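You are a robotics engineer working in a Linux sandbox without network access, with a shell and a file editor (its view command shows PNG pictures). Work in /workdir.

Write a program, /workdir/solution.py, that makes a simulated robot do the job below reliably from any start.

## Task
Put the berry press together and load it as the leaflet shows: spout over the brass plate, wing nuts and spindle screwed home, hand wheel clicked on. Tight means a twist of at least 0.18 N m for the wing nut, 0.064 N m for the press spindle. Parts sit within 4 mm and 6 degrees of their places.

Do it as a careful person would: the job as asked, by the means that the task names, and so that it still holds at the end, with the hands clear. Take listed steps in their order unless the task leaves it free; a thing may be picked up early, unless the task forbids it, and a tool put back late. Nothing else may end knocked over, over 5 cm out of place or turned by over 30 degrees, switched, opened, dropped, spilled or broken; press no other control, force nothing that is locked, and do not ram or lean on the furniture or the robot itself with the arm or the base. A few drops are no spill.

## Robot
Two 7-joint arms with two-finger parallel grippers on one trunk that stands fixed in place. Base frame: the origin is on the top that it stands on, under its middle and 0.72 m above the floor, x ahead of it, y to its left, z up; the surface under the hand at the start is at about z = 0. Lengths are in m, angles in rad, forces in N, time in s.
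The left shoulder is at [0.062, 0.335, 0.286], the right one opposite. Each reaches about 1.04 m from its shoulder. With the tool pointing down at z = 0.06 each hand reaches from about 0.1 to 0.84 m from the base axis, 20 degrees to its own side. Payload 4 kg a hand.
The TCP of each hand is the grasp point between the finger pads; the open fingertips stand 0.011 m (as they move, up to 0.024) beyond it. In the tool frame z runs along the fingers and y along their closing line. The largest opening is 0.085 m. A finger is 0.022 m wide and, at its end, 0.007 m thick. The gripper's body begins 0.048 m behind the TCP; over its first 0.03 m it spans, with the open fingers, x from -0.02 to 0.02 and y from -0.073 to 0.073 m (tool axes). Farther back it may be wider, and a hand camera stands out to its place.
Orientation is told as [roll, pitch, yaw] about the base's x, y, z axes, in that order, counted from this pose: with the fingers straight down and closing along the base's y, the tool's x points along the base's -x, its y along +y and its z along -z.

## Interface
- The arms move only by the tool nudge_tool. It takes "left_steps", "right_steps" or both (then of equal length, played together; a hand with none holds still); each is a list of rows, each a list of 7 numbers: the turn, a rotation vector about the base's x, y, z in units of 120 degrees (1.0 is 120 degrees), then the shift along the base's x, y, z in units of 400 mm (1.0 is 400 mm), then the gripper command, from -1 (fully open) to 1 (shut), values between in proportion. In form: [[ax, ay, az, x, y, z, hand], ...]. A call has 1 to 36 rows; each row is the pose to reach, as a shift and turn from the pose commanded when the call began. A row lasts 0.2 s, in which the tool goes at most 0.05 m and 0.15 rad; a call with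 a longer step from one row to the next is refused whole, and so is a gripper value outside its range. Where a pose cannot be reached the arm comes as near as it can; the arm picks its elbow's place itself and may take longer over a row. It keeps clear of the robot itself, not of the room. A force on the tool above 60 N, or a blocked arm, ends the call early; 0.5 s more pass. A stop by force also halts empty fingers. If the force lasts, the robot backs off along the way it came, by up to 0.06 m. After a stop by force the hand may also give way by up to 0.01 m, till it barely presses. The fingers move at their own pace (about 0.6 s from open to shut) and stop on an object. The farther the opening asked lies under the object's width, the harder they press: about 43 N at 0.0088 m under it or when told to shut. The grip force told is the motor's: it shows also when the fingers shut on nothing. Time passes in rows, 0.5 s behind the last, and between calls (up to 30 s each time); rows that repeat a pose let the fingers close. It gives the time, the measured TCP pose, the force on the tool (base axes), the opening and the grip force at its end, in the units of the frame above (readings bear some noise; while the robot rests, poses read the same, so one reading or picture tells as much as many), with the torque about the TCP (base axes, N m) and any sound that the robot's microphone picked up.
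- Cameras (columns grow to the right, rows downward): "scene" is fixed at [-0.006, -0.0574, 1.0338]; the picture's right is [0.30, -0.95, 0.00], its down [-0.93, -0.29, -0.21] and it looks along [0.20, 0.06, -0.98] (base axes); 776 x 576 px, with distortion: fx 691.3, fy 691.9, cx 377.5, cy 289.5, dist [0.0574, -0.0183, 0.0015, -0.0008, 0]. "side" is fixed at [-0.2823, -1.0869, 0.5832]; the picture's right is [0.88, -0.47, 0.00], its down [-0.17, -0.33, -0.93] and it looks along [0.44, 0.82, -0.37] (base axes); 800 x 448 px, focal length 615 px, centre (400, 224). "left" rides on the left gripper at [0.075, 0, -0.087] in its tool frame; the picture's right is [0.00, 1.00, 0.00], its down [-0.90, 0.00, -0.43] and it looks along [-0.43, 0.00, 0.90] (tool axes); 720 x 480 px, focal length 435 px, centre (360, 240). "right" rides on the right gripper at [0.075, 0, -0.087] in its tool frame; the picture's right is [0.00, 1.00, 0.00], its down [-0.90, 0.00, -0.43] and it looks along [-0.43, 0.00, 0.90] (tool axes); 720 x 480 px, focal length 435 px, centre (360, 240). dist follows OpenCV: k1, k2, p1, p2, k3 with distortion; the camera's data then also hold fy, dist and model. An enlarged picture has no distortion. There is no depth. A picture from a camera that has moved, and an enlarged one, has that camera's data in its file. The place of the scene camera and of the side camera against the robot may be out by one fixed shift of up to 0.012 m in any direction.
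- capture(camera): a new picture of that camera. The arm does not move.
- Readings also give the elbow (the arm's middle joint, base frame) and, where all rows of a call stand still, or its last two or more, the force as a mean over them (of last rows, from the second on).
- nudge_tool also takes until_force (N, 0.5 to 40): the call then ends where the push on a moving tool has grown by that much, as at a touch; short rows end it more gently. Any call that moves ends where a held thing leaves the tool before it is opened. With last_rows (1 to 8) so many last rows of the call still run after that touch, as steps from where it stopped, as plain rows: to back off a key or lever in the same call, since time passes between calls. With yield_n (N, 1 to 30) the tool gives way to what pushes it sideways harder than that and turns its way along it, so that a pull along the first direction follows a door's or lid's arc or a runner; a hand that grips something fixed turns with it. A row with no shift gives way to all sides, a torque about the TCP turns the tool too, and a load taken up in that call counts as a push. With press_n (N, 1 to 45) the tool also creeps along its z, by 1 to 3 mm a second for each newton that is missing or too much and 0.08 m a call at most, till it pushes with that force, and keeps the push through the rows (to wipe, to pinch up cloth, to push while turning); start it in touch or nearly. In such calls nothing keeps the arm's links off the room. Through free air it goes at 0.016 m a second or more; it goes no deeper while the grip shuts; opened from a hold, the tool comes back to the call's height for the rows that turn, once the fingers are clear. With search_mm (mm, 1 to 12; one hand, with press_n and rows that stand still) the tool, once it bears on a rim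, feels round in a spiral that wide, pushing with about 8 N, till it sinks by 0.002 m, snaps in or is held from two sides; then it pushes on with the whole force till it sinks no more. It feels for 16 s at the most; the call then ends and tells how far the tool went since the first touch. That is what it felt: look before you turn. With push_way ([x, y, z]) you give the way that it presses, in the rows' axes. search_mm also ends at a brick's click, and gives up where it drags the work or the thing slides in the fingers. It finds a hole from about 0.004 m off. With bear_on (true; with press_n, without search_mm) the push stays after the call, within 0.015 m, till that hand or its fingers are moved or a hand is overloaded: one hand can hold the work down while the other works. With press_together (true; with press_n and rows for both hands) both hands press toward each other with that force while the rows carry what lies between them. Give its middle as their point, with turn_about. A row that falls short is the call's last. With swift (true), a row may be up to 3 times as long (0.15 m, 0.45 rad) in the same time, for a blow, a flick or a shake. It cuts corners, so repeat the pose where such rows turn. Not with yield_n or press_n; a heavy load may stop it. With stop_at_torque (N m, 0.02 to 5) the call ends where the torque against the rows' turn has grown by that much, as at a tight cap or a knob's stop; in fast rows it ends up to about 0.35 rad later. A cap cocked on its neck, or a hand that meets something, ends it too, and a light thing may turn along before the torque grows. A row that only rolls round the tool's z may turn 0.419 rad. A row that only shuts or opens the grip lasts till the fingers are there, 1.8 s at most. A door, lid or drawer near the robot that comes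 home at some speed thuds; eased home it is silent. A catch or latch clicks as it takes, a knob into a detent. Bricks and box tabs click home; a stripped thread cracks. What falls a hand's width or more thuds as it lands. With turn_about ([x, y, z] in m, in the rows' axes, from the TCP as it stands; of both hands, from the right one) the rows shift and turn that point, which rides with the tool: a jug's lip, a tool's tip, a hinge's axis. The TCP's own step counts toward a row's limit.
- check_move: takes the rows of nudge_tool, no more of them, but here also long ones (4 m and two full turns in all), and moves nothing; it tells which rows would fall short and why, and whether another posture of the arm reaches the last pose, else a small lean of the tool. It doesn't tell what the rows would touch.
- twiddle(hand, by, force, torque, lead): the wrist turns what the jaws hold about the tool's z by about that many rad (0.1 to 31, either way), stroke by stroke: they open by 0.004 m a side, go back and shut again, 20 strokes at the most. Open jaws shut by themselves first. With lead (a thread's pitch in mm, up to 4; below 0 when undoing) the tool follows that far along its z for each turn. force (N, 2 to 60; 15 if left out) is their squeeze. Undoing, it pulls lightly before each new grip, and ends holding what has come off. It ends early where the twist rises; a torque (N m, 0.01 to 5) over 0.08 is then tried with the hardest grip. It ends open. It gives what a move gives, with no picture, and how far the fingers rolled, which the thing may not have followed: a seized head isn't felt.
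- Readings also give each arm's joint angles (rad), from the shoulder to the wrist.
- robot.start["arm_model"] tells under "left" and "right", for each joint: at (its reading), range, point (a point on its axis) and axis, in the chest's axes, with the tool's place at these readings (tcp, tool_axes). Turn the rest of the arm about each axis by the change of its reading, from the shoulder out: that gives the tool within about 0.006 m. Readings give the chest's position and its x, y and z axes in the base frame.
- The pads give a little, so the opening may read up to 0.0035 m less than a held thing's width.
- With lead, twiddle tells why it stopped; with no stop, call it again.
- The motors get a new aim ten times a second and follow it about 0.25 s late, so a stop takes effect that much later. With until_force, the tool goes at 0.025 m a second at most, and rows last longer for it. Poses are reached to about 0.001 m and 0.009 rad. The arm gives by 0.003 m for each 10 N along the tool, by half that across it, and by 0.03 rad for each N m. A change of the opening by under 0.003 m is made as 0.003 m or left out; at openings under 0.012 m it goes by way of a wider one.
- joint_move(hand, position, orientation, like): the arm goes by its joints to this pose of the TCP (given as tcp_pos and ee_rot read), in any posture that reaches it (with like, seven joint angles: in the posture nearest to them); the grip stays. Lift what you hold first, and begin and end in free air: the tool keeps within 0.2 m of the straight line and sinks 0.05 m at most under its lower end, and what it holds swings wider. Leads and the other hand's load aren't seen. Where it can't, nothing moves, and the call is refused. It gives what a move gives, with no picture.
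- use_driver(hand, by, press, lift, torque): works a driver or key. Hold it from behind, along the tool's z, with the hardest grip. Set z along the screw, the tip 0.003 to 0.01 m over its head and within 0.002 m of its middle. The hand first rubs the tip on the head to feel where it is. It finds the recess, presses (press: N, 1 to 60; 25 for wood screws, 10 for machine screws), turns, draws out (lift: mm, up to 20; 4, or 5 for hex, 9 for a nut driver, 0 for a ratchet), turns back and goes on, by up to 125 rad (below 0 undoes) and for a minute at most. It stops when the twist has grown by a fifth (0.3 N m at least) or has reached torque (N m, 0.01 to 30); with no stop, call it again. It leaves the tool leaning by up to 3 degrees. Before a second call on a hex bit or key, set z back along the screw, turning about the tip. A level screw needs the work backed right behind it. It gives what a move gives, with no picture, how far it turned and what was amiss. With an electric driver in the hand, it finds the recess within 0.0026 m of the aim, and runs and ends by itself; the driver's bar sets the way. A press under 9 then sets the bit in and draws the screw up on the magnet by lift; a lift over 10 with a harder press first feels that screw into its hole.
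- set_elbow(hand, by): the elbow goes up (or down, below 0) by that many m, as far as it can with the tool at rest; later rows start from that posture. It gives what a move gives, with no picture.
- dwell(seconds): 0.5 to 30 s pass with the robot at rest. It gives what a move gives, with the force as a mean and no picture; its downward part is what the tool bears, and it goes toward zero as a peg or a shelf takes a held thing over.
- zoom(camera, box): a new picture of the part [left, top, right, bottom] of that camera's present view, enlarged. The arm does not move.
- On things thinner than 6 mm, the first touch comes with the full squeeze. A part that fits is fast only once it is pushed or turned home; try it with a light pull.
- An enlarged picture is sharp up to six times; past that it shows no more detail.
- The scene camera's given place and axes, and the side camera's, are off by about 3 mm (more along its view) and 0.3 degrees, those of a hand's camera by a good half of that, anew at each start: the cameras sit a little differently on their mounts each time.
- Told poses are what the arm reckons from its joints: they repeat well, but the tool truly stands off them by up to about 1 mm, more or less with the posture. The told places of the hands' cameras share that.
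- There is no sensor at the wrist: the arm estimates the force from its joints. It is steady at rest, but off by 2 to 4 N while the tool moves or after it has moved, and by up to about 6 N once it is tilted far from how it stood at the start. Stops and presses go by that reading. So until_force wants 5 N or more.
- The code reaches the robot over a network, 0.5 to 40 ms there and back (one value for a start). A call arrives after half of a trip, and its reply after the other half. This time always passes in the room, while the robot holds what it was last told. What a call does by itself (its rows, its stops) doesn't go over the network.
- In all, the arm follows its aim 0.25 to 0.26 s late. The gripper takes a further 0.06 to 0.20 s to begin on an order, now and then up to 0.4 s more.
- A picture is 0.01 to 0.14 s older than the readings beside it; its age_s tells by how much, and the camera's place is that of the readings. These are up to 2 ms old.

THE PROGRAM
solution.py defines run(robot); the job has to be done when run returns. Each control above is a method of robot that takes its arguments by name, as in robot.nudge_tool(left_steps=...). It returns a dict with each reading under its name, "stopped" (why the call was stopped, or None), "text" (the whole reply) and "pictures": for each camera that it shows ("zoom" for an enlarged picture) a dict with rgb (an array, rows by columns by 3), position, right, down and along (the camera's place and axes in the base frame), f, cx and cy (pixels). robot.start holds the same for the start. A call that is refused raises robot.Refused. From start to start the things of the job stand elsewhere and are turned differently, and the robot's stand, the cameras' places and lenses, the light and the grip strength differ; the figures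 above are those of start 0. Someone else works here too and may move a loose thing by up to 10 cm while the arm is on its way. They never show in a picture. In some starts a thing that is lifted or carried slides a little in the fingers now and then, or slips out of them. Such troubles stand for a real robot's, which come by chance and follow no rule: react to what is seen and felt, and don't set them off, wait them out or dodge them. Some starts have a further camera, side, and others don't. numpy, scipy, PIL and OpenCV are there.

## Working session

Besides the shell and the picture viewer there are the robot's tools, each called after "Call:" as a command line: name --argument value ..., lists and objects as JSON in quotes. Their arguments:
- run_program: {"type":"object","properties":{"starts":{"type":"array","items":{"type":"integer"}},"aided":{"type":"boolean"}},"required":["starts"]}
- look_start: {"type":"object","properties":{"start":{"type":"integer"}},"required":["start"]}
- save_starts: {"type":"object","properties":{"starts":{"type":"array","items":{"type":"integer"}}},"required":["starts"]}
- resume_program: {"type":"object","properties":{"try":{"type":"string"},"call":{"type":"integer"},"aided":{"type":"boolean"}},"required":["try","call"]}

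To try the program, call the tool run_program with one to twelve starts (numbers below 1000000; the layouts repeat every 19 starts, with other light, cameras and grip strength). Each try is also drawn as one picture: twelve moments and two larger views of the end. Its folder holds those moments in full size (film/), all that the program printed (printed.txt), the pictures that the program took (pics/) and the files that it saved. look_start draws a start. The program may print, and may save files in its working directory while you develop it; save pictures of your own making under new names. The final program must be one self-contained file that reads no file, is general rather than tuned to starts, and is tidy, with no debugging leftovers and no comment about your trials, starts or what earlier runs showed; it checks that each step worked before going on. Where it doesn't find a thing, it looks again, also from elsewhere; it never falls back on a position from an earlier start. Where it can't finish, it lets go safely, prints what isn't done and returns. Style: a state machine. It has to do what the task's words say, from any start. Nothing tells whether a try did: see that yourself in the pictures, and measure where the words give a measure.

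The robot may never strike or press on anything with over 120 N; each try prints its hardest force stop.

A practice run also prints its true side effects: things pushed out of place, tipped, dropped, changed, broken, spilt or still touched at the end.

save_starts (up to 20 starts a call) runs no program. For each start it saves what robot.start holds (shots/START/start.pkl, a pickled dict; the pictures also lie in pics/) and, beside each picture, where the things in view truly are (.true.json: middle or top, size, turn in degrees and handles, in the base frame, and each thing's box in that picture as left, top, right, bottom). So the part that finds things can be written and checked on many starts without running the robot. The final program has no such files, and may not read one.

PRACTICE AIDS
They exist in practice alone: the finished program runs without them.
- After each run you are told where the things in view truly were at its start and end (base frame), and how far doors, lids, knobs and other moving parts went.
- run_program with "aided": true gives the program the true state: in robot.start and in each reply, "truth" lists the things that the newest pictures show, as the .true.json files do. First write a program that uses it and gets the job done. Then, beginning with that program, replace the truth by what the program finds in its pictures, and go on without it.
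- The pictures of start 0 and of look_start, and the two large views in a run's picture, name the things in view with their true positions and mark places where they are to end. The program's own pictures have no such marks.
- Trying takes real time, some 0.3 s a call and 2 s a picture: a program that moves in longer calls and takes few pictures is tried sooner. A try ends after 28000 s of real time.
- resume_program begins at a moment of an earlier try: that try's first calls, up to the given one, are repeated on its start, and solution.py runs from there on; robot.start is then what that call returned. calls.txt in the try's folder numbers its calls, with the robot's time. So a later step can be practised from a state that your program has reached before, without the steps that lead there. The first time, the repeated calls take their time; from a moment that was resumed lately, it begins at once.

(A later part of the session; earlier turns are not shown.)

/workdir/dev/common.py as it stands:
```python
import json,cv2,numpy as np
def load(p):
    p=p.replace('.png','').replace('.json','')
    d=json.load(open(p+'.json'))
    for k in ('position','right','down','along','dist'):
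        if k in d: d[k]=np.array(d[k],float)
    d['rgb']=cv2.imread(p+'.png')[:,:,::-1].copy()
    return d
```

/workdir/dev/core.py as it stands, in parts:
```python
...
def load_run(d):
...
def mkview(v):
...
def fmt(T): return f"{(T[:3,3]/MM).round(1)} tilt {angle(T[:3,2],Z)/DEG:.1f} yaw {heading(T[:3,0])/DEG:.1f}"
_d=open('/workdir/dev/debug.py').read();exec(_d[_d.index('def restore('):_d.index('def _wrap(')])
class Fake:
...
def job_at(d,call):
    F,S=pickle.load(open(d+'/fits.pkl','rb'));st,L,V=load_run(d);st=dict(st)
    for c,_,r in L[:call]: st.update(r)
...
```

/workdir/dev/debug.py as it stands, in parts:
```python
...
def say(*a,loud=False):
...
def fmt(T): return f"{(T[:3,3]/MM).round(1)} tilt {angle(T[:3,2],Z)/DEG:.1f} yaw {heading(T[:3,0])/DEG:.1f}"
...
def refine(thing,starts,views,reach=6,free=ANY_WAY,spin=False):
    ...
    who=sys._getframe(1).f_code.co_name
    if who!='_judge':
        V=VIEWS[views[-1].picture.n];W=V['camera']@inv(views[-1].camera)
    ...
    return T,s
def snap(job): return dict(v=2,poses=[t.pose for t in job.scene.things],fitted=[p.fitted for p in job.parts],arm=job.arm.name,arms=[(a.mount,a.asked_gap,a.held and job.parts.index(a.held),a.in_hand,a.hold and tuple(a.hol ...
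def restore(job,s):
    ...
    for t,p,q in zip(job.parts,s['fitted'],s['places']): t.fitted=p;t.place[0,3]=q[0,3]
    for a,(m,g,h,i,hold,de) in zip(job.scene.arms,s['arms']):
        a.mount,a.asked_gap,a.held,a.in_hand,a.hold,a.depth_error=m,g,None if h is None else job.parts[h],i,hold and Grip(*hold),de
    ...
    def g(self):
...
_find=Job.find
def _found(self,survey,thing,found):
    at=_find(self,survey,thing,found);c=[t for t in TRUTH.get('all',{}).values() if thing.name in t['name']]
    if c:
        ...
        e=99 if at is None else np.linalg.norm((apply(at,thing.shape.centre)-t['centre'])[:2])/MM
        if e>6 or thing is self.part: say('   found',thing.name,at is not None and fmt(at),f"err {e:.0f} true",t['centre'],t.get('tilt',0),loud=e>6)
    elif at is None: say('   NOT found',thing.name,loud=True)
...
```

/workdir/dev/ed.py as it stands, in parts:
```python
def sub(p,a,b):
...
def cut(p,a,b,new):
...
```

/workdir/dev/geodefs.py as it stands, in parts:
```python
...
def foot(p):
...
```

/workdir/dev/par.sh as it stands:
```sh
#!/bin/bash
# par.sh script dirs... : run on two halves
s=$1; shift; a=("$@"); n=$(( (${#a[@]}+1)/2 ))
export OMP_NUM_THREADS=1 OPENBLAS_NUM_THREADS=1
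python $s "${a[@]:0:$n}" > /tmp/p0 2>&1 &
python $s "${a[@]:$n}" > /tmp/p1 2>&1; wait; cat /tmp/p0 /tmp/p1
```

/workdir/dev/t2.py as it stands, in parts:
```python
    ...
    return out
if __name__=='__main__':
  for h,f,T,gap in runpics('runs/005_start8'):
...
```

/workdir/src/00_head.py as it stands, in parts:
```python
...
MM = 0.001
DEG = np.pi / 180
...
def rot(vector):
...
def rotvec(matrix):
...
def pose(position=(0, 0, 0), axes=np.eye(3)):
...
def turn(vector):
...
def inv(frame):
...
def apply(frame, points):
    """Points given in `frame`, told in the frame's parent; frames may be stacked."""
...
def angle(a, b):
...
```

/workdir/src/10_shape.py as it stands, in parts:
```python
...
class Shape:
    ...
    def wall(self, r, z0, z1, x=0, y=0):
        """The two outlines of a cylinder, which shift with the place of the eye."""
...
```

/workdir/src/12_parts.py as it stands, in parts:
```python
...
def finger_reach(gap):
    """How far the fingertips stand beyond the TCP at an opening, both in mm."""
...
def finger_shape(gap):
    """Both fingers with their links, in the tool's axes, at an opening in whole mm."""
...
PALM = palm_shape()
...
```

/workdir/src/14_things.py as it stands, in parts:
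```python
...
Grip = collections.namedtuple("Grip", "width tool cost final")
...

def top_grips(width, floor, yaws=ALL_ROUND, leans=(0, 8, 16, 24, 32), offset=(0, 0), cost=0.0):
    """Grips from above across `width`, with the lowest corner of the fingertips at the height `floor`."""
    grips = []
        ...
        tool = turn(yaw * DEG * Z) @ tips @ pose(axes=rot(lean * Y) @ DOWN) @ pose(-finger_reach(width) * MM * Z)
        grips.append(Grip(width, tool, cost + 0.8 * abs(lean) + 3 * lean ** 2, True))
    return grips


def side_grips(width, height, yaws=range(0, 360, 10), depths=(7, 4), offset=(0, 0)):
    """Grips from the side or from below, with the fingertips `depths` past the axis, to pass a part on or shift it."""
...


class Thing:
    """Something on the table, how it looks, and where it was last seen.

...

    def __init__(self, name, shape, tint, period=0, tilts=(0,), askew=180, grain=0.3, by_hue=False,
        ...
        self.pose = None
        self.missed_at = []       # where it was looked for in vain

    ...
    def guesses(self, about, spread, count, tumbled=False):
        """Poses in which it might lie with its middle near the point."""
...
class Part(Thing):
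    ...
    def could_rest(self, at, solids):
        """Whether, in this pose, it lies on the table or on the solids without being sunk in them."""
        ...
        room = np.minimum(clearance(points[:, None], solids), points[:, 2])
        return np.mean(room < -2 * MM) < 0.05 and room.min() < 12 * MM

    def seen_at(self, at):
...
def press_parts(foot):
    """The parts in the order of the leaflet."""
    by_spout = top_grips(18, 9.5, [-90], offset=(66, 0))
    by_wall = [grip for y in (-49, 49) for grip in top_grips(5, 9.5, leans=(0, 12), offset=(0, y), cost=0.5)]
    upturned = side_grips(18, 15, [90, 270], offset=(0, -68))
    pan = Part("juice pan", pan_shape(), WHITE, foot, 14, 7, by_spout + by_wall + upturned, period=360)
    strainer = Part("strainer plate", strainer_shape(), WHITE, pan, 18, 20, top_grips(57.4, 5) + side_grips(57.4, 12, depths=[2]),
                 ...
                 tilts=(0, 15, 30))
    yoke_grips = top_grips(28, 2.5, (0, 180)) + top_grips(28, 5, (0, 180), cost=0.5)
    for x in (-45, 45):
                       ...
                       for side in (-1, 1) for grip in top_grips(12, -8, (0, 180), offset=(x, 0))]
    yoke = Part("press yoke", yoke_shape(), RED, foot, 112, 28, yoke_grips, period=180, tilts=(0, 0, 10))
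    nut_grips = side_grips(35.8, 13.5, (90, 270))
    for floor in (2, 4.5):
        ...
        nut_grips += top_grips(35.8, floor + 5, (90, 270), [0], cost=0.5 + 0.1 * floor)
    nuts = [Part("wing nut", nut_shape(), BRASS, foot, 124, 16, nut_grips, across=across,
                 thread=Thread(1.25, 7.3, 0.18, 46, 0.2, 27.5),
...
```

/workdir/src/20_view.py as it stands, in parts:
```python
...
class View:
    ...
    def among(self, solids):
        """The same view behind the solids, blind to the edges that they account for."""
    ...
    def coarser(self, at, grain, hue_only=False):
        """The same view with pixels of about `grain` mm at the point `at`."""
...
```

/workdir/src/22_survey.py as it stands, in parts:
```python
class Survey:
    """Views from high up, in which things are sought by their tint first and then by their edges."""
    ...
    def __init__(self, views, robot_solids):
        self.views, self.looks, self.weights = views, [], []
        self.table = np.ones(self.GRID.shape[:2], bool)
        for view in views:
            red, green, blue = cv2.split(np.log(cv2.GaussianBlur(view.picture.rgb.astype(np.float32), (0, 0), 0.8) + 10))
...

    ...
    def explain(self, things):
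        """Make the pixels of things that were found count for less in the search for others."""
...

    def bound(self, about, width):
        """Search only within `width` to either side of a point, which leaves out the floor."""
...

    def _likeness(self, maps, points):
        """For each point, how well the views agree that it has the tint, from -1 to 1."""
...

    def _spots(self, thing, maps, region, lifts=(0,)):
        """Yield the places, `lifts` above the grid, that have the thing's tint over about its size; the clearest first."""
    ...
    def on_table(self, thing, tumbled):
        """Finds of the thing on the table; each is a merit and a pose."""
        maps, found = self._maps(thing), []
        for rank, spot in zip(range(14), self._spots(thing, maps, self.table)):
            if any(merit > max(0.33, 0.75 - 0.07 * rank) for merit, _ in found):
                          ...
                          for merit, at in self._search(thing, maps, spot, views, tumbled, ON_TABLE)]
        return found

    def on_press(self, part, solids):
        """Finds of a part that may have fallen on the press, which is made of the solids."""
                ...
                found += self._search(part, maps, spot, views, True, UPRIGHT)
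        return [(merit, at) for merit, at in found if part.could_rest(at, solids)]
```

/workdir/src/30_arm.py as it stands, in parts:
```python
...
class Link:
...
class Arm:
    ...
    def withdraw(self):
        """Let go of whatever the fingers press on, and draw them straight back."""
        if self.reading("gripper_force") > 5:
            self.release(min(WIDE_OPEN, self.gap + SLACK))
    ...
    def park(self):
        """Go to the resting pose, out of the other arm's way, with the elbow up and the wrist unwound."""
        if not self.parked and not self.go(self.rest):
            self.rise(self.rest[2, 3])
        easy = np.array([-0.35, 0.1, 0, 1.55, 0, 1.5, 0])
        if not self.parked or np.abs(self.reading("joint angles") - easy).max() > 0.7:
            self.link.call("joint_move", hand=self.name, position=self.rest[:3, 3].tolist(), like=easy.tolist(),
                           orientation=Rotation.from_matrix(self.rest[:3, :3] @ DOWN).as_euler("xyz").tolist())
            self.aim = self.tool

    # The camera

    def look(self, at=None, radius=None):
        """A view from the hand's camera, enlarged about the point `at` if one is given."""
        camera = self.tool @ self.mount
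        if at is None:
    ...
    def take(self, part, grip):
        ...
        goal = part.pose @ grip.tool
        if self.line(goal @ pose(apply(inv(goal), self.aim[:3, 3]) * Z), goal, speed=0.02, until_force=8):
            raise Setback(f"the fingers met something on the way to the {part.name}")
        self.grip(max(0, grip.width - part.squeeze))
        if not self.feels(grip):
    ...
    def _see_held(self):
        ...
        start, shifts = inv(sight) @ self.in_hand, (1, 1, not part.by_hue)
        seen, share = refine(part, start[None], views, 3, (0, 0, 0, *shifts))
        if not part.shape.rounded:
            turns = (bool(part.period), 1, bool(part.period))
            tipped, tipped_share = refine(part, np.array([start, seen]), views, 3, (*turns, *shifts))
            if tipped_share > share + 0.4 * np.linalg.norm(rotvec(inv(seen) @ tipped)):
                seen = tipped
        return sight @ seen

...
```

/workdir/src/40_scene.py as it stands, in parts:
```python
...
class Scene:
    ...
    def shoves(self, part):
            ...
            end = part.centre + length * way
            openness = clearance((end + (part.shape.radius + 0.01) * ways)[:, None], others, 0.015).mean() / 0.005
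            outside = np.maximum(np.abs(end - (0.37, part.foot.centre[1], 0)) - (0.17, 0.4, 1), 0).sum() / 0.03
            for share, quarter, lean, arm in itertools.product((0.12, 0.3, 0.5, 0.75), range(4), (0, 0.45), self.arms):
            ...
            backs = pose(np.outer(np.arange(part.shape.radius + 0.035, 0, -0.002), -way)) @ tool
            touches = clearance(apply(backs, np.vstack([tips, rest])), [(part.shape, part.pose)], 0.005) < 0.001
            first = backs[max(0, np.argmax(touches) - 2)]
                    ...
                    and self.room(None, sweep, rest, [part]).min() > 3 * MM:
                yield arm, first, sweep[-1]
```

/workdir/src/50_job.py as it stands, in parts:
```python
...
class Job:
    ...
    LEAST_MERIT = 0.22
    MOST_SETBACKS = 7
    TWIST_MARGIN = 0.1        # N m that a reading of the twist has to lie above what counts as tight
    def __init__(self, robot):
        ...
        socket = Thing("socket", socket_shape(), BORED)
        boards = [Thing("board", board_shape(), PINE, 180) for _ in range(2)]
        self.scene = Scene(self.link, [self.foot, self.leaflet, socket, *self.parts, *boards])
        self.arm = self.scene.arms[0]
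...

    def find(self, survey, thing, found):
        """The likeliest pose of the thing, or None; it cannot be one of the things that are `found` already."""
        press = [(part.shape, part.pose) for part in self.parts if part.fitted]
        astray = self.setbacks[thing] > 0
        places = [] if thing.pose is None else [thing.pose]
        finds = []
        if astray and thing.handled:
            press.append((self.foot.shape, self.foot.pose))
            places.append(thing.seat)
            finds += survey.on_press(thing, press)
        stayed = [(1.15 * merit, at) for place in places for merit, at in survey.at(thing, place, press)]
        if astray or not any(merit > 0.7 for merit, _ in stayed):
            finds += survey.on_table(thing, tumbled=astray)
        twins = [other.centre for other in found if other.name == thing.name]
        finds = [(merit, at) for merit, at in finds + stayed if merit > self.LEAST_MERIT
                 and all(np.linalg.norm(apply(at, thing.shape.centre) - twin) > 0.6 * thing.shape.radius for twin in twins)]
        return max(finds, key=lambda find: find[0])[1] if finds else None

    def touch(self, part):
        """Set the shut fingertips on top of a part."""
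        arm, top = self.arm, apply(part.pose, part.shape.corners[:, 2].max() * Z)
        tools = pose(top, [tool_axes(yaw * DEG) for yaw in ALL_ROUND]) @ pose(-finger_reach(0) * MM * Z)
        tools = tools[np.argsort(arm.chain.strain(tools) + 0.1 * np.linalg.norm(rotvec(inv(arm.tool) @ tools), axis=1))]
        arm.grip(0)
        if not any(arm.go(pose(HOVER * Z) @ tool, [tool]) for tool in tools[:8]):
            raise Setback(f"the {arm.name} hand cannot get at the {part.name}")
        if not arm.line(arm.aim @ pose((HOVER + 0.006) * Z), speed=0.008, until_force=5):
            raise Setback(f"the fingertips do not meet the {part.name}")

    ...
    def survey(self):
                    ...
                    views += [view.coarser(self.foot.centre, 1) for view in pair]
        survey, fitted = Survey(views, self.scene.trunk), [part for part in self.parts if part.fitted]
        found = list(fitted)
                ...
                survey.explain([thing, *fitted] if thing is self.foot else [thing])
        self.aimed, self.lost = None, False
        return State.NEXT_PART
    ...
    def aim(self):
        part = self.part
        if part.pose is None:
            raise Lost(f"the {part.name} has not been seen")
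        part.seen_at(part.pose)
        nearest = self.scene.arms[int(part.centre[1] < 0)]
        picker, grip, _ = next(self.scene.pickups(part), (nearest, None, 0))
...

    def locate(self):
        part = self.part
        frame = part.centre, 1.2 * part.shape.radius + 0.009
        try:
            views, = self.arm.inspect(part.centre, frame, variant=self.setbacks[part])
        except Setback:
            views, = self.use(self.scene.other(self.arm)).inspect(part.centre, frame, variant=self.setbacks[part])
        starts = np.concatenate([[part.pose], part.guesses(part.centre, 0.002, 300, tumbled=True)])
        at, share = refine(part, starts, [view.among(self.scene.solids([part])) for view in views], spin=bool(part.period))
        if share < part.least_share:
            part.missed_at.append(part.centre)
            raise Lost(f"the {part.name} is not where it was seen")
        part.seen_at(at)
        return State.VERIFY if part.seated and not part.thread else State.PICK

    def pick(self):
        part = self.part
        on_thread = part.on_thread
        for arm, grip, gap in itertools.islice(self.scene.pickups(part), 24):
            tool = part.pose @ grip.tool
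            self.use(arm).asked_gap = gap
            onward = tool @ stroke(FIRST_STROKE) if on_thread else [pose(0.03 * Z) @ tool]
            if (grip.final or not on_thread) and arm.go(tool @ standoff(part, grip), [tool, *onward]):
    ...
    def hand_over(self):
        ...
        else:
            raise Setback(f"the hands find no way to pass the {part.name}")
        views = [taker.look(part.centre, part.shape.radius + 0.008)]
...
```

```bash
cd /workdir/dev; cat > e.py <<'E'
from ed import *
S='src/22_survey.py';J='src/50_job.py';T='src/14_things.py';A='src/30_arm.py';C='src/40_scene.py'
sub(S,'''        self.table = np.ones(self.GRID.shape[:2], bool)
''','')
cut(S,'    def bound(self','    def _likeness','''    def bound(self, foot):
        """Leave out what lies too far from the press to be on the table."""
        for view, weights in zip(self.views, self.weights):
            rays = view.rays(*np.indices(weights.shape, float)[::-1])
            spots = view.eye - rays * view.eye[2] / np.minimum(rays[..., 2:], -0.01)
            weights[(spots[..., 0] > 0.7) | (np.abs(spots[..., 1] - foot.centre[1]) > 0.65)] = 0

''')
sub(S,'def _spots(self, thing, maps, region, lifts=(0,)):','def _spots(self, thing, maps, region=True, lifts=(0,)):')
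sub(S,'self._spots(thing, maps, self.table)','self._spots(thing, maps)')
sub(S,'''        return [(merit, at) for merit, at in found if part.could_rest(at, solids)]
''','''        return found
''')
sub(T,'np.mean(room < -2 * MM) < 0.05','np.mean(room < -2 * MM) < 0.15')
sub(T,'''        self.missed_at = []''','''        self.leads = []           # other poses in which it may have been seen, the likeliest first
        self.missed_at = []''')
cut(J,'    def find(self, survey','    def touch','''    def find(self, survey, thing, found):
        """Give the thing its likeliest pose and further leads; it cannot be one that is `found` already."""
        press = [(part.shape, part.pose) for part in self.parts if part.fitted]
        astray, shape = self.setbacks[thing] > 0, thing.shape
        finds = [] if thing.pose is None else [(1.15 * merit, at) for merit, at in survey.at(thing, thing.pose, press)]
        if astray or not any(merit > 0.7 for merit, _ in finds):
            finds += survey.on_table(thing, tumbled=astray)
        if astray and thing.handled:
            press.append((self.foot.shape, self.foot.pose))
            finds += [(0.7 * merit, at) for merit, at in survey.at(thing, thing.seat, press) + survey.on_press(thing, press)
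                      if thing.could_rest(at, press)]
        taken, leads = [other.centre for other in found if other.name == thing.name], []
        for merit, at in sorted(finds, key=lambda find: -find[0]):
            centre = apply(at, shape.centre)
            if merit > 0.3 * self.LEAST_MERIT and all(np.linalg.norm(centre - other) > 0.6 * shape.radius for other in taken):
                taken.append(centre)
                leads.append((merit, at if isinstance(thing, Part) else pose(-min(0, at[2, 3]) * Z) @ at))
        best = leads.pop(0)[1] if leads and leads[0][0] > self.LEAST_MERIT else None
        thing.leads = [at for _, at in leads[:5]]
        if thing is not self.foot:
            thing.pose = best
        elif best is None:
            raise Lost("the press foot is not to be seen")
        else:
            self.move_press(best)
            survey.bound(thing)

''')
cut(J,'''        survey, fitted = Survey(''','''        self.aimed, self.lost = None, False''','''        self.find_all(Survey(views, self.scene.trunk))
''')
sub(J,'''    def touch(self, part):''','''    def find_all(self, survey):
        """Find one thing after the other, the plainest first; the boards come last, as things lie on them."""
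        fitted = [part for part in self.parts if part.fitted]
        found = list(fitted)
        for thing in sorted(self.scene.things, key=lambda t: (not t.striking, t in self.boards, self.setbacks[t])):
            if thing not in fitted:
                self.find(survey, thing, found)
                if thing.pose is not None:
                    found.append(thing)
                    survey.explain([thing, *fitted] if thing is self.foot else [thing])

    def touch(self, part):''')
sub(J,'''        boards = [Thing''','''        self.boards = [Thing''')
sub(J,'*self.parts, *boards]','*self.parts, *self.boards]')
sub(J,'''        if part.pose is None:
            raise Lost(f"the {part.name} has not been seen")
        part.seen_at(part.pose)
''','''        if part.pose is None and not part.leads:
            raise Lost(f"the {part.name} is not to be seen where it was expected")
        part.seen_at(part.leads.pop(0) if part.pose is None else part.pose)
''')
cut(J,'    def locate(self):','    def pick(self):','''    def locate(self):
        """Measure the part from close by; where it is not there, go on to the next lead."""
        part, views, share = self.part, [], 0
        frame = part.centre, 1.2 * part.shape.radius + 0.009
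        for arm in (self.arm, self.scene.other(self.arm)):
            with contextlib.suppress(Setback):
                pair, = self.use(arm).inspect(part.centre, frame, variant=self.setbacks[part])
                views = [view.among(self.scene.solids([part])) for view in pair]
                break
        for spread, count in ((0.002, 300), (0.3 * part.shape.radius, 1500)):
            if views and share < part.least_share + 0.15:
                starts = np.concatenate([[part.pose], part.guesses(part.centre, spread, count, tumbled=True)])
                at, share = refine(part, starts, views, spin=bool(part.period))
        if share < part.least_share:
            part.missed_at.append(part.centre)
            part.pose = None
            return State.AIM
        part.seen_at(at)
        part.leads = []
        return State.VERIFY if part.seated and not part.thread else State.PICK

''')
sub(J,'''raise Setback(f"the hands find no way to pass the {part.name}")''','''raise Setback(f"the {part.name} cannot be passed on and has to be put down")''')
sub(J,'MOST_SETBACKS = 7','MOST_SETBACKS = 9')
cut(T,'    nut_grips = side_grips','    nuts = [','')
sub(T,'BRASS, foot, 124, 16, nut_grips, across','BRASS, foot, 124, 16, nut_grips(), across')
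cut(T,'    yoke_grips = top_grips','    yoke = Part','')
sub(T,'112, 28, yoke_grips, period','112, 28, yoke_grips(), period')
cut(T,'    by_spout = top','    pan = Part','')
sub(T,'by_spout + by_wall + upturned, period','pan_grips(), period')
sub(T,'''class Thing:''','''def pan_grips():
    """By the spout, or by the wall."""
    grips = top_grips(18, 9.5, [-90], offset=(66, 0)) + side_grips(18, 15, [90, 270], offset=(0, -68))
    return grips + [grip for y in (-49, 49) for grip in top_grips(5, 9.5, leans=(0, 12), offset=(0, y), cost=0.5)]


def yoke_grips():
    """Across the middle; across an end, or by its faces, where it has fallen over."""
    grips = top_grips(28, 2.5, (0, 180)) + top_grips(28, 5, (0, 180), cost=0.5)
    for x in (-45, 45):
        grips += side_grips(28, 6, (0, 180), offset=(x, 0))
        grips += [grip._replace(tool=pose(6 * MM * Z, rot(side * 90 * DEG * X)) @ grip.tool)
                  for side in (-1, 1) for grip in top_grips(12, -8, (0, 180), offset=(x, 0), cost=1.5, final=False)]
    return grips


def nut_grips():
    """Across the hub or the wing tips. Lying on its side it slopes, and then the tips are taken askew."""
    grips = []
    for floor in (2, 4.5):
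        grips += top_grips(16, floor, (0, 180), [0], cost=0.1 * floor)
    for floor in (7, 9.5, 11.5):
        grips += top_grips(35.8, floor, (90, 270), [0], cost=0.1 * floor)
        grips += top_grips(35.8, floor - 2, (90, 270), (15, 30), cost=0.1 * floor, final=False)
    for x in (-13, 13):
        grips += top_grips(3.7, 11, (0, 180), (0, 15, 30, 45), offset=(x, 0), cost=1.5, final=False)
    for skew in (0, -9, 9, -18, 18):
        grips += side_grips(35.8, 13.5, (90 + skew, 270 + skew), (7, 6, 5, 4), cost=0.03 * abs(skew))
    return grips


class Thing:''')
sub(T,'offset=(0, 0), cost=0.0):\n    """Grips from above','offset=(0, 0), cost=0.0, final=True):\n    """Grips from above')
sub(T,'3 * lean ** 2, True))','3 * lean ** 2, final))')
cut(T,'def side_grips','def pan_grips','''def side_grips(width, height, yaws=range(0, 360, 10), depths=(7, 4), offset=(0, 0), cost=0.0):
    """Grips from the side or from below, with the fingertips `depths` past the axis, to pass a part on or shift it."""
    grips = []
    for yaw, side, lean, depth in itertools.product(yaws, (-1, 1), range(45, 166, 15), depths):
        tool = pose(MM * np.array([*offset, height]), rot(yaw * DEG * Z) @ rot(side * lean * DEG * Y) @ DOWN)
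        grips.append(Grip(width, tool @ pose((depth - finger_reach(width)) * MM * Z),
                          cost + 2 - 0.1 * depth + abs(lean - 95) / 100, False))
    return grips


''')
sub(A,'''        if self.line(goal @ pose(apply(inv(goal), self.aim[:3, 3]) * Z), goal, speed=0.02, until_force=8):
''','''        self.line(goal @ pose(apply(inv(goal), self.aim[:3, 3]) * Z), goal, speed=0.02, until_force=8)
        if np.linalg.norm((self.aim - goal)[:3, 3]) > 2 * MM:
''')
cut(A,'''            tipped, tipped_share = refine''','''        return sight @ seen''','''            tipped, _ = refine(part, np.array([start, seen]), views, 3, (*turns, *shifts))
            options = np.array([seen, tipped, tipped @ turn(-rotvec(inv(seen) @ tipped) * Z)])
            seen = max(options, key=lambda at: refine(part, at[None], views, 1, (0, 0, 0, *shifts))[1]
                       - 0.4 * np.linalg.norm(rotvec(inv(options[0]) @ at)))
''')
sub(A,'seen, share = refine(part, start[None], views, 3, (0, 0, 0, *shifts))','seen, _ = refine(part, start[None], views, 3, (0, 0, 0, *shifts))')
cut(A,'''        if not self.parked and not self.go(self.rest):''','    # The camera','''        if not self.parked and not self.go(self.rest):
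            self.rise(self.rest[2, 3] + 0.04)
            self.go(self.rest)
        easy = np.array([-0.35, 0.1, 0, 1.55, 0, 1.5, 0])
        if not self.parked or np.abs(self.reading("joint angles") - easy).max() > 0.7:
            with contextlib.suppress(Setback):
                self.link.call("joint_move", hand=self.name, position=self.rest[:3, 3].tolist(), like=easy.tolist(),
                               orientation=Rotation.from_matrix(self.rest[:3, :3] @ DOWN).as_euler("xyz").tolist())
            self.aim = self.tool
        if not self.parked:
            raise Setback(f"the {self.name} arm finds no way to its resting pose")

''')
sub(A,'if self.reading("gripper_force") > 5:','if self.reading("gripper_force") > 5 and self.gap > 1:')
sub(C,'''            openness = clearance((end + (part.shape.radius + 0.01) * ways)[:, None], others, 0.015).mean() / 0.005
''','''            around = end + np.vstack([(part.shape.radius + 0.01) * ways, 0.07 * ways + 0.09 * Z])
            openness = clearance(around[:, None], others, 0.015).mean() / 0.003
''')
cut(C,'''            touches = clearance(''','''                yield arm, first''','''            apart = clearance(apply(inv(backs), body), [(finger_shape(0), pose()), (PALM, pose())], 0.005)
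            first = backs[max(0, np.argmax(apart < MM) - 2)]
            sweep = pose(np.outer(np.linspace(0, length + 0.005, 6), way)) @ first
            if (apart.min() < -2.5 * MM and self.room(None, sweep, tips, [part]).min() > 0.8 * MM
                    and self.room(None, sweep, rest, [part]).min() > 3 * MM):
''')
# dev
D='dev/debug.py'
sub(D,"at=_find(self,survey,thing,found);c=","_find(self,survey,thing,found);at=thing.pose;c=")
sub(D,"        if e>6 or thing is self.part: say('   found',thing.name,at is not None and fmt(at),f\"err {e:.0f} true\",t['centre'],t.get('tilt',0),loud=e>6)","        if e>6 or thing is self.part: say('   found',thing.name,at is not None and fmt(at),f\"err {e:.0f} true\",t['centre'],t.get('tilt',0),'leads',[round(min(np.linalg.norm(apply(l,thing.shape.centre)-t['centre']) for t in c)/MM) for l in thing.leads],loud=e>6)")
sub(D,"    if who!='_judge':","    if who not in('_judge','<lambda>'):")
sub(D,"places=[p.place for p in job.parts])","places=[p.place for p in job.parts],leads=[list(p.leads) for p in job.parts],handled=[p.handled for p in job.parts],setbacks=[job.setbacks[p] for p in job.parts])")
sub(D,"    for a,(m,g,h,i,hold,de) in zip","    for p,l,h,n in zip(job.parts,s.get('leads',[]),s.get('handled',[]),s.get('setbacks',[])): p.leads=l;p.handled=h;job.setbacks[p]=n\n    for a,(m,g,h,i,hold,de) in zip")
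E
python e.py && cat > t8.py <<'E'
"""survey vs truth: t8.py RUNDIR[:CALL]...  (replays Job.survey's search on saved pictures)"""
from core import *
def replay(d,call=0):
    st,L,V=load_run(d);S=pickle.load(open(d+'/fits.pkl','rb'))[1]
    i=[k for k,x in enumerate(S) if x[1]=='survey' and x[0]>=call][0];a,b=S[i][0],S[i+1][0]
    job=job_at(d,a);job.setbacks[job.part]=int(call>20);job.part.handled=True
    vs=[v for v in V if a<v['call']<=b and (not v['at'] or v['at'][1]>.05)]
    views=[mkview(v).coarser(job.foot.centre,1) if v['at'] else mkview(v) for v in vs]
    tr=list({(t['name'],*np.round(t['centre'],2)):t for v in vs for t in v['truth'] or []}.values())
    return job,views,tr
if __name__=='__main__':
  for x in sys.argv[1:]:
    d,_,c=x.partition(':');job,views,tr=replay(d,int(c or 0));t0=time.time();job.find_all(Survey(views,job.scene.trunk));x=x.split('/')[-1]
    for th in job.scene.things:
        mine=[t for t in tr if th.name in t['name']]
        if not mine or getattr(th,'fitted',0): continue
        err=lambda T:round(min(np.linalg.norm((t['centre']-apply(T,th.shape.centre))[:2]) for t in mine)/MM)
        if th.pose is None or err(th.pose)>4: print(x,th.name,th.pose is not None and (err(th.pose),fmt(th.pose)),'leads',[err(l) for l in th.leads])
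    print(x,job.part.name,f'{time.time()-t0:.0f}s')
E
./par.sh t8.py ../runs/023_start{5:310,5:350,9:297,9:380,10:55,13:210,14:210,16:590,17,17:415,4:302,4:945}
```

```text
023_start5:310 wing nut 31s
023_start5:350 wing nut 26s
023_start9:297 wing nut 30s
023_start9:380 wing nut 25s
023_start10:55 juice pan 25s
023_start13:210 press plate 31s
023_start14:210 press plate 41s
023_start16:590 wing nut False leads [94, 6, 0, 29, 15]
023_start16:590 wing nut 29s
023_start17 wing nut False leads [2]
023_start17 juice pan 31s
023_start17:415 wing nut 28s
023_start4:302 press plate 32s
023_start4:945 wing nut 24s
```

```bash
cd /workdir/dev; cat > t20.py <<'E'
"""pickups at every pick state of the runs for nuts"""
from core import *
for d in sys.argv[1:]:
    S=pickle.load(open(d+'/fits.pkl','rb'))[1]
    for n,name,s in S:
        if name!='shove': continue
        job=job_at(d,n);restore(job,s);p=job.part;sc=job.scene;t0=time.time()
        for b in job.boards: b.pose[2,3]=0
        P=list(itertools.islice(sc.pickups(p),3))
        print(d[-10:],n,fmt(p.pose),[(a.name[0],g.width,g.final,round(angle(g.tool[:3,2],-Z)/DEG),round(angle((p.pose@g.tool)[:3,2],-Z)/DEG),len(sc.takeovers(p,g.tool,g.width))) for a,g,_ in P],'' if P else [((l-f)[:2,3]/MM).round() for a,f,l in itertools.islice(sc.shoves(p),3)],f'{time.time()-t0:.1f}')
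E
./par.sh t20.py ../runs/023_start{4,5,9,11,16}
```

```text
023_start4 561 [ 510.4 -218.4    1.4] tilt 8.9 yaw -154.2 [('r', 3.7, False, 15, 7, 0), ('r', 3.7, False, 30, 22, 0), ('r', 3.7, False, 30, 22, 0)]  3.5
023_start4 620 [ 512.6 -219.6    0.7] tilt 2.4 yaw 30.2 [('r', 3.7, False, 15, 13, 0), ('r', 3.7, False, 0, 2, 0), ('r', 3.7, False, 30, 28, 0)]  3.8
023_start4 679 [ 512.5 -219.3    1.5] tilt 2.4 yaw 30.1 [('r', 3.7, False, 15, 13, 0), ('r', 3.7, False, 0, 2, 0), ('r', 3.7, False, 15, 13, 0)]  4.1
023_start4 877 [ 338.8 -114.6    2.1] tilt 18.1 yaw 86.8 [('l', 3.7, False, 30, 13, 0), ('r', 3.7, False, 30, 13, 0), ('r', 3.7, False, 30, 13, 0)]  5.2
023_start4 939 [ 355.  -107.7   12.1] tilt 122.9 yaw -42.3 [] [array([53., 14.]), array([53., 14.]), array([-29.,   8.])] 5.3
023_start4 999 [ 355.3 -107.6   12. ] tilt 122.6 yaw -42.3 [] [array([53., 14.]), array([53., 14.]), array([-29.,   8.])] 5.2
023_start4 1058 [397.2 -84.3  12.3] tilt 122.7 yaw -177.2 [] [array([53., 14.]), array([48., 27.]), array([39., 39.])] 8.9
023_start4 1116 [419.5 -81.6   8.5] tilt 90.0 yaw -164.1 [('r', 35.8, False, 90, 10, 4), ('r', 35.8, False, 90, 10, 4), ('l', 35.8, False, 90, 10, 4)]  6.0
023_start4 1176 [435.4 -76.2   7.5] tilt 90.3 yaw 158.3 [('r', 35.8, False, 90, 1, 3), ('r', 35.8, False, 90, 1, 3), ('r', 35.8, False, 90, 1, 3)]  4.2
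023_start4 1236 [457.6 -53.1   7.7] tilt 89.8 yaw 167.1 [('r', 35.8, False, 90, 1, 3), ('r', 35.8, False, 90, 1, 3), ('r', 35.8, False, 90, 1, 3)]  3.9
023_start5 304 [ 503.5 -344.1    8.3] tilt 91.4 yaw 75.8 [] [array([26., 15.]), array([29.,  8.]), array([29.,  8.])] 2.1
023_start9 291 [ 499.4 -305.     6.8] tilt 48.8 yaw -11.9 [('r', 3.7, False, 15, 34, 0), ('r', 3.7, False, 30, 19, 0), ('r', 3.7, False, 45, 7, 0)]  1.0
23_start11 423 [ 426.6 -201.2    2.3] tilt 24.7 yaw -66.1 [('r', 35.8, True, 0, 25, 0), ('l', 35.8, True, 0, 25, 0), ('l', 35.8, True, 0, 25, 0)]  4.0
23_start16 521 [ 366.8 -160.2    7.7] tilt 89.5 yaw -170.6 [('r', 35.8, False, 105, 16, 4), ('l', 35.8, False, 105, 16, 4)]  5.2
23_start16 583 [ 345.  -153.6    7. ] tilt 91.4 yaw -129.1 [] [array([-29.,   8.]), array([-53.,  14.]), array([-29.,   8.])] 7.9
```

```bash
cd /workdir; python dev/build.py; python -c "import solution"
```

```text
(no output)
```

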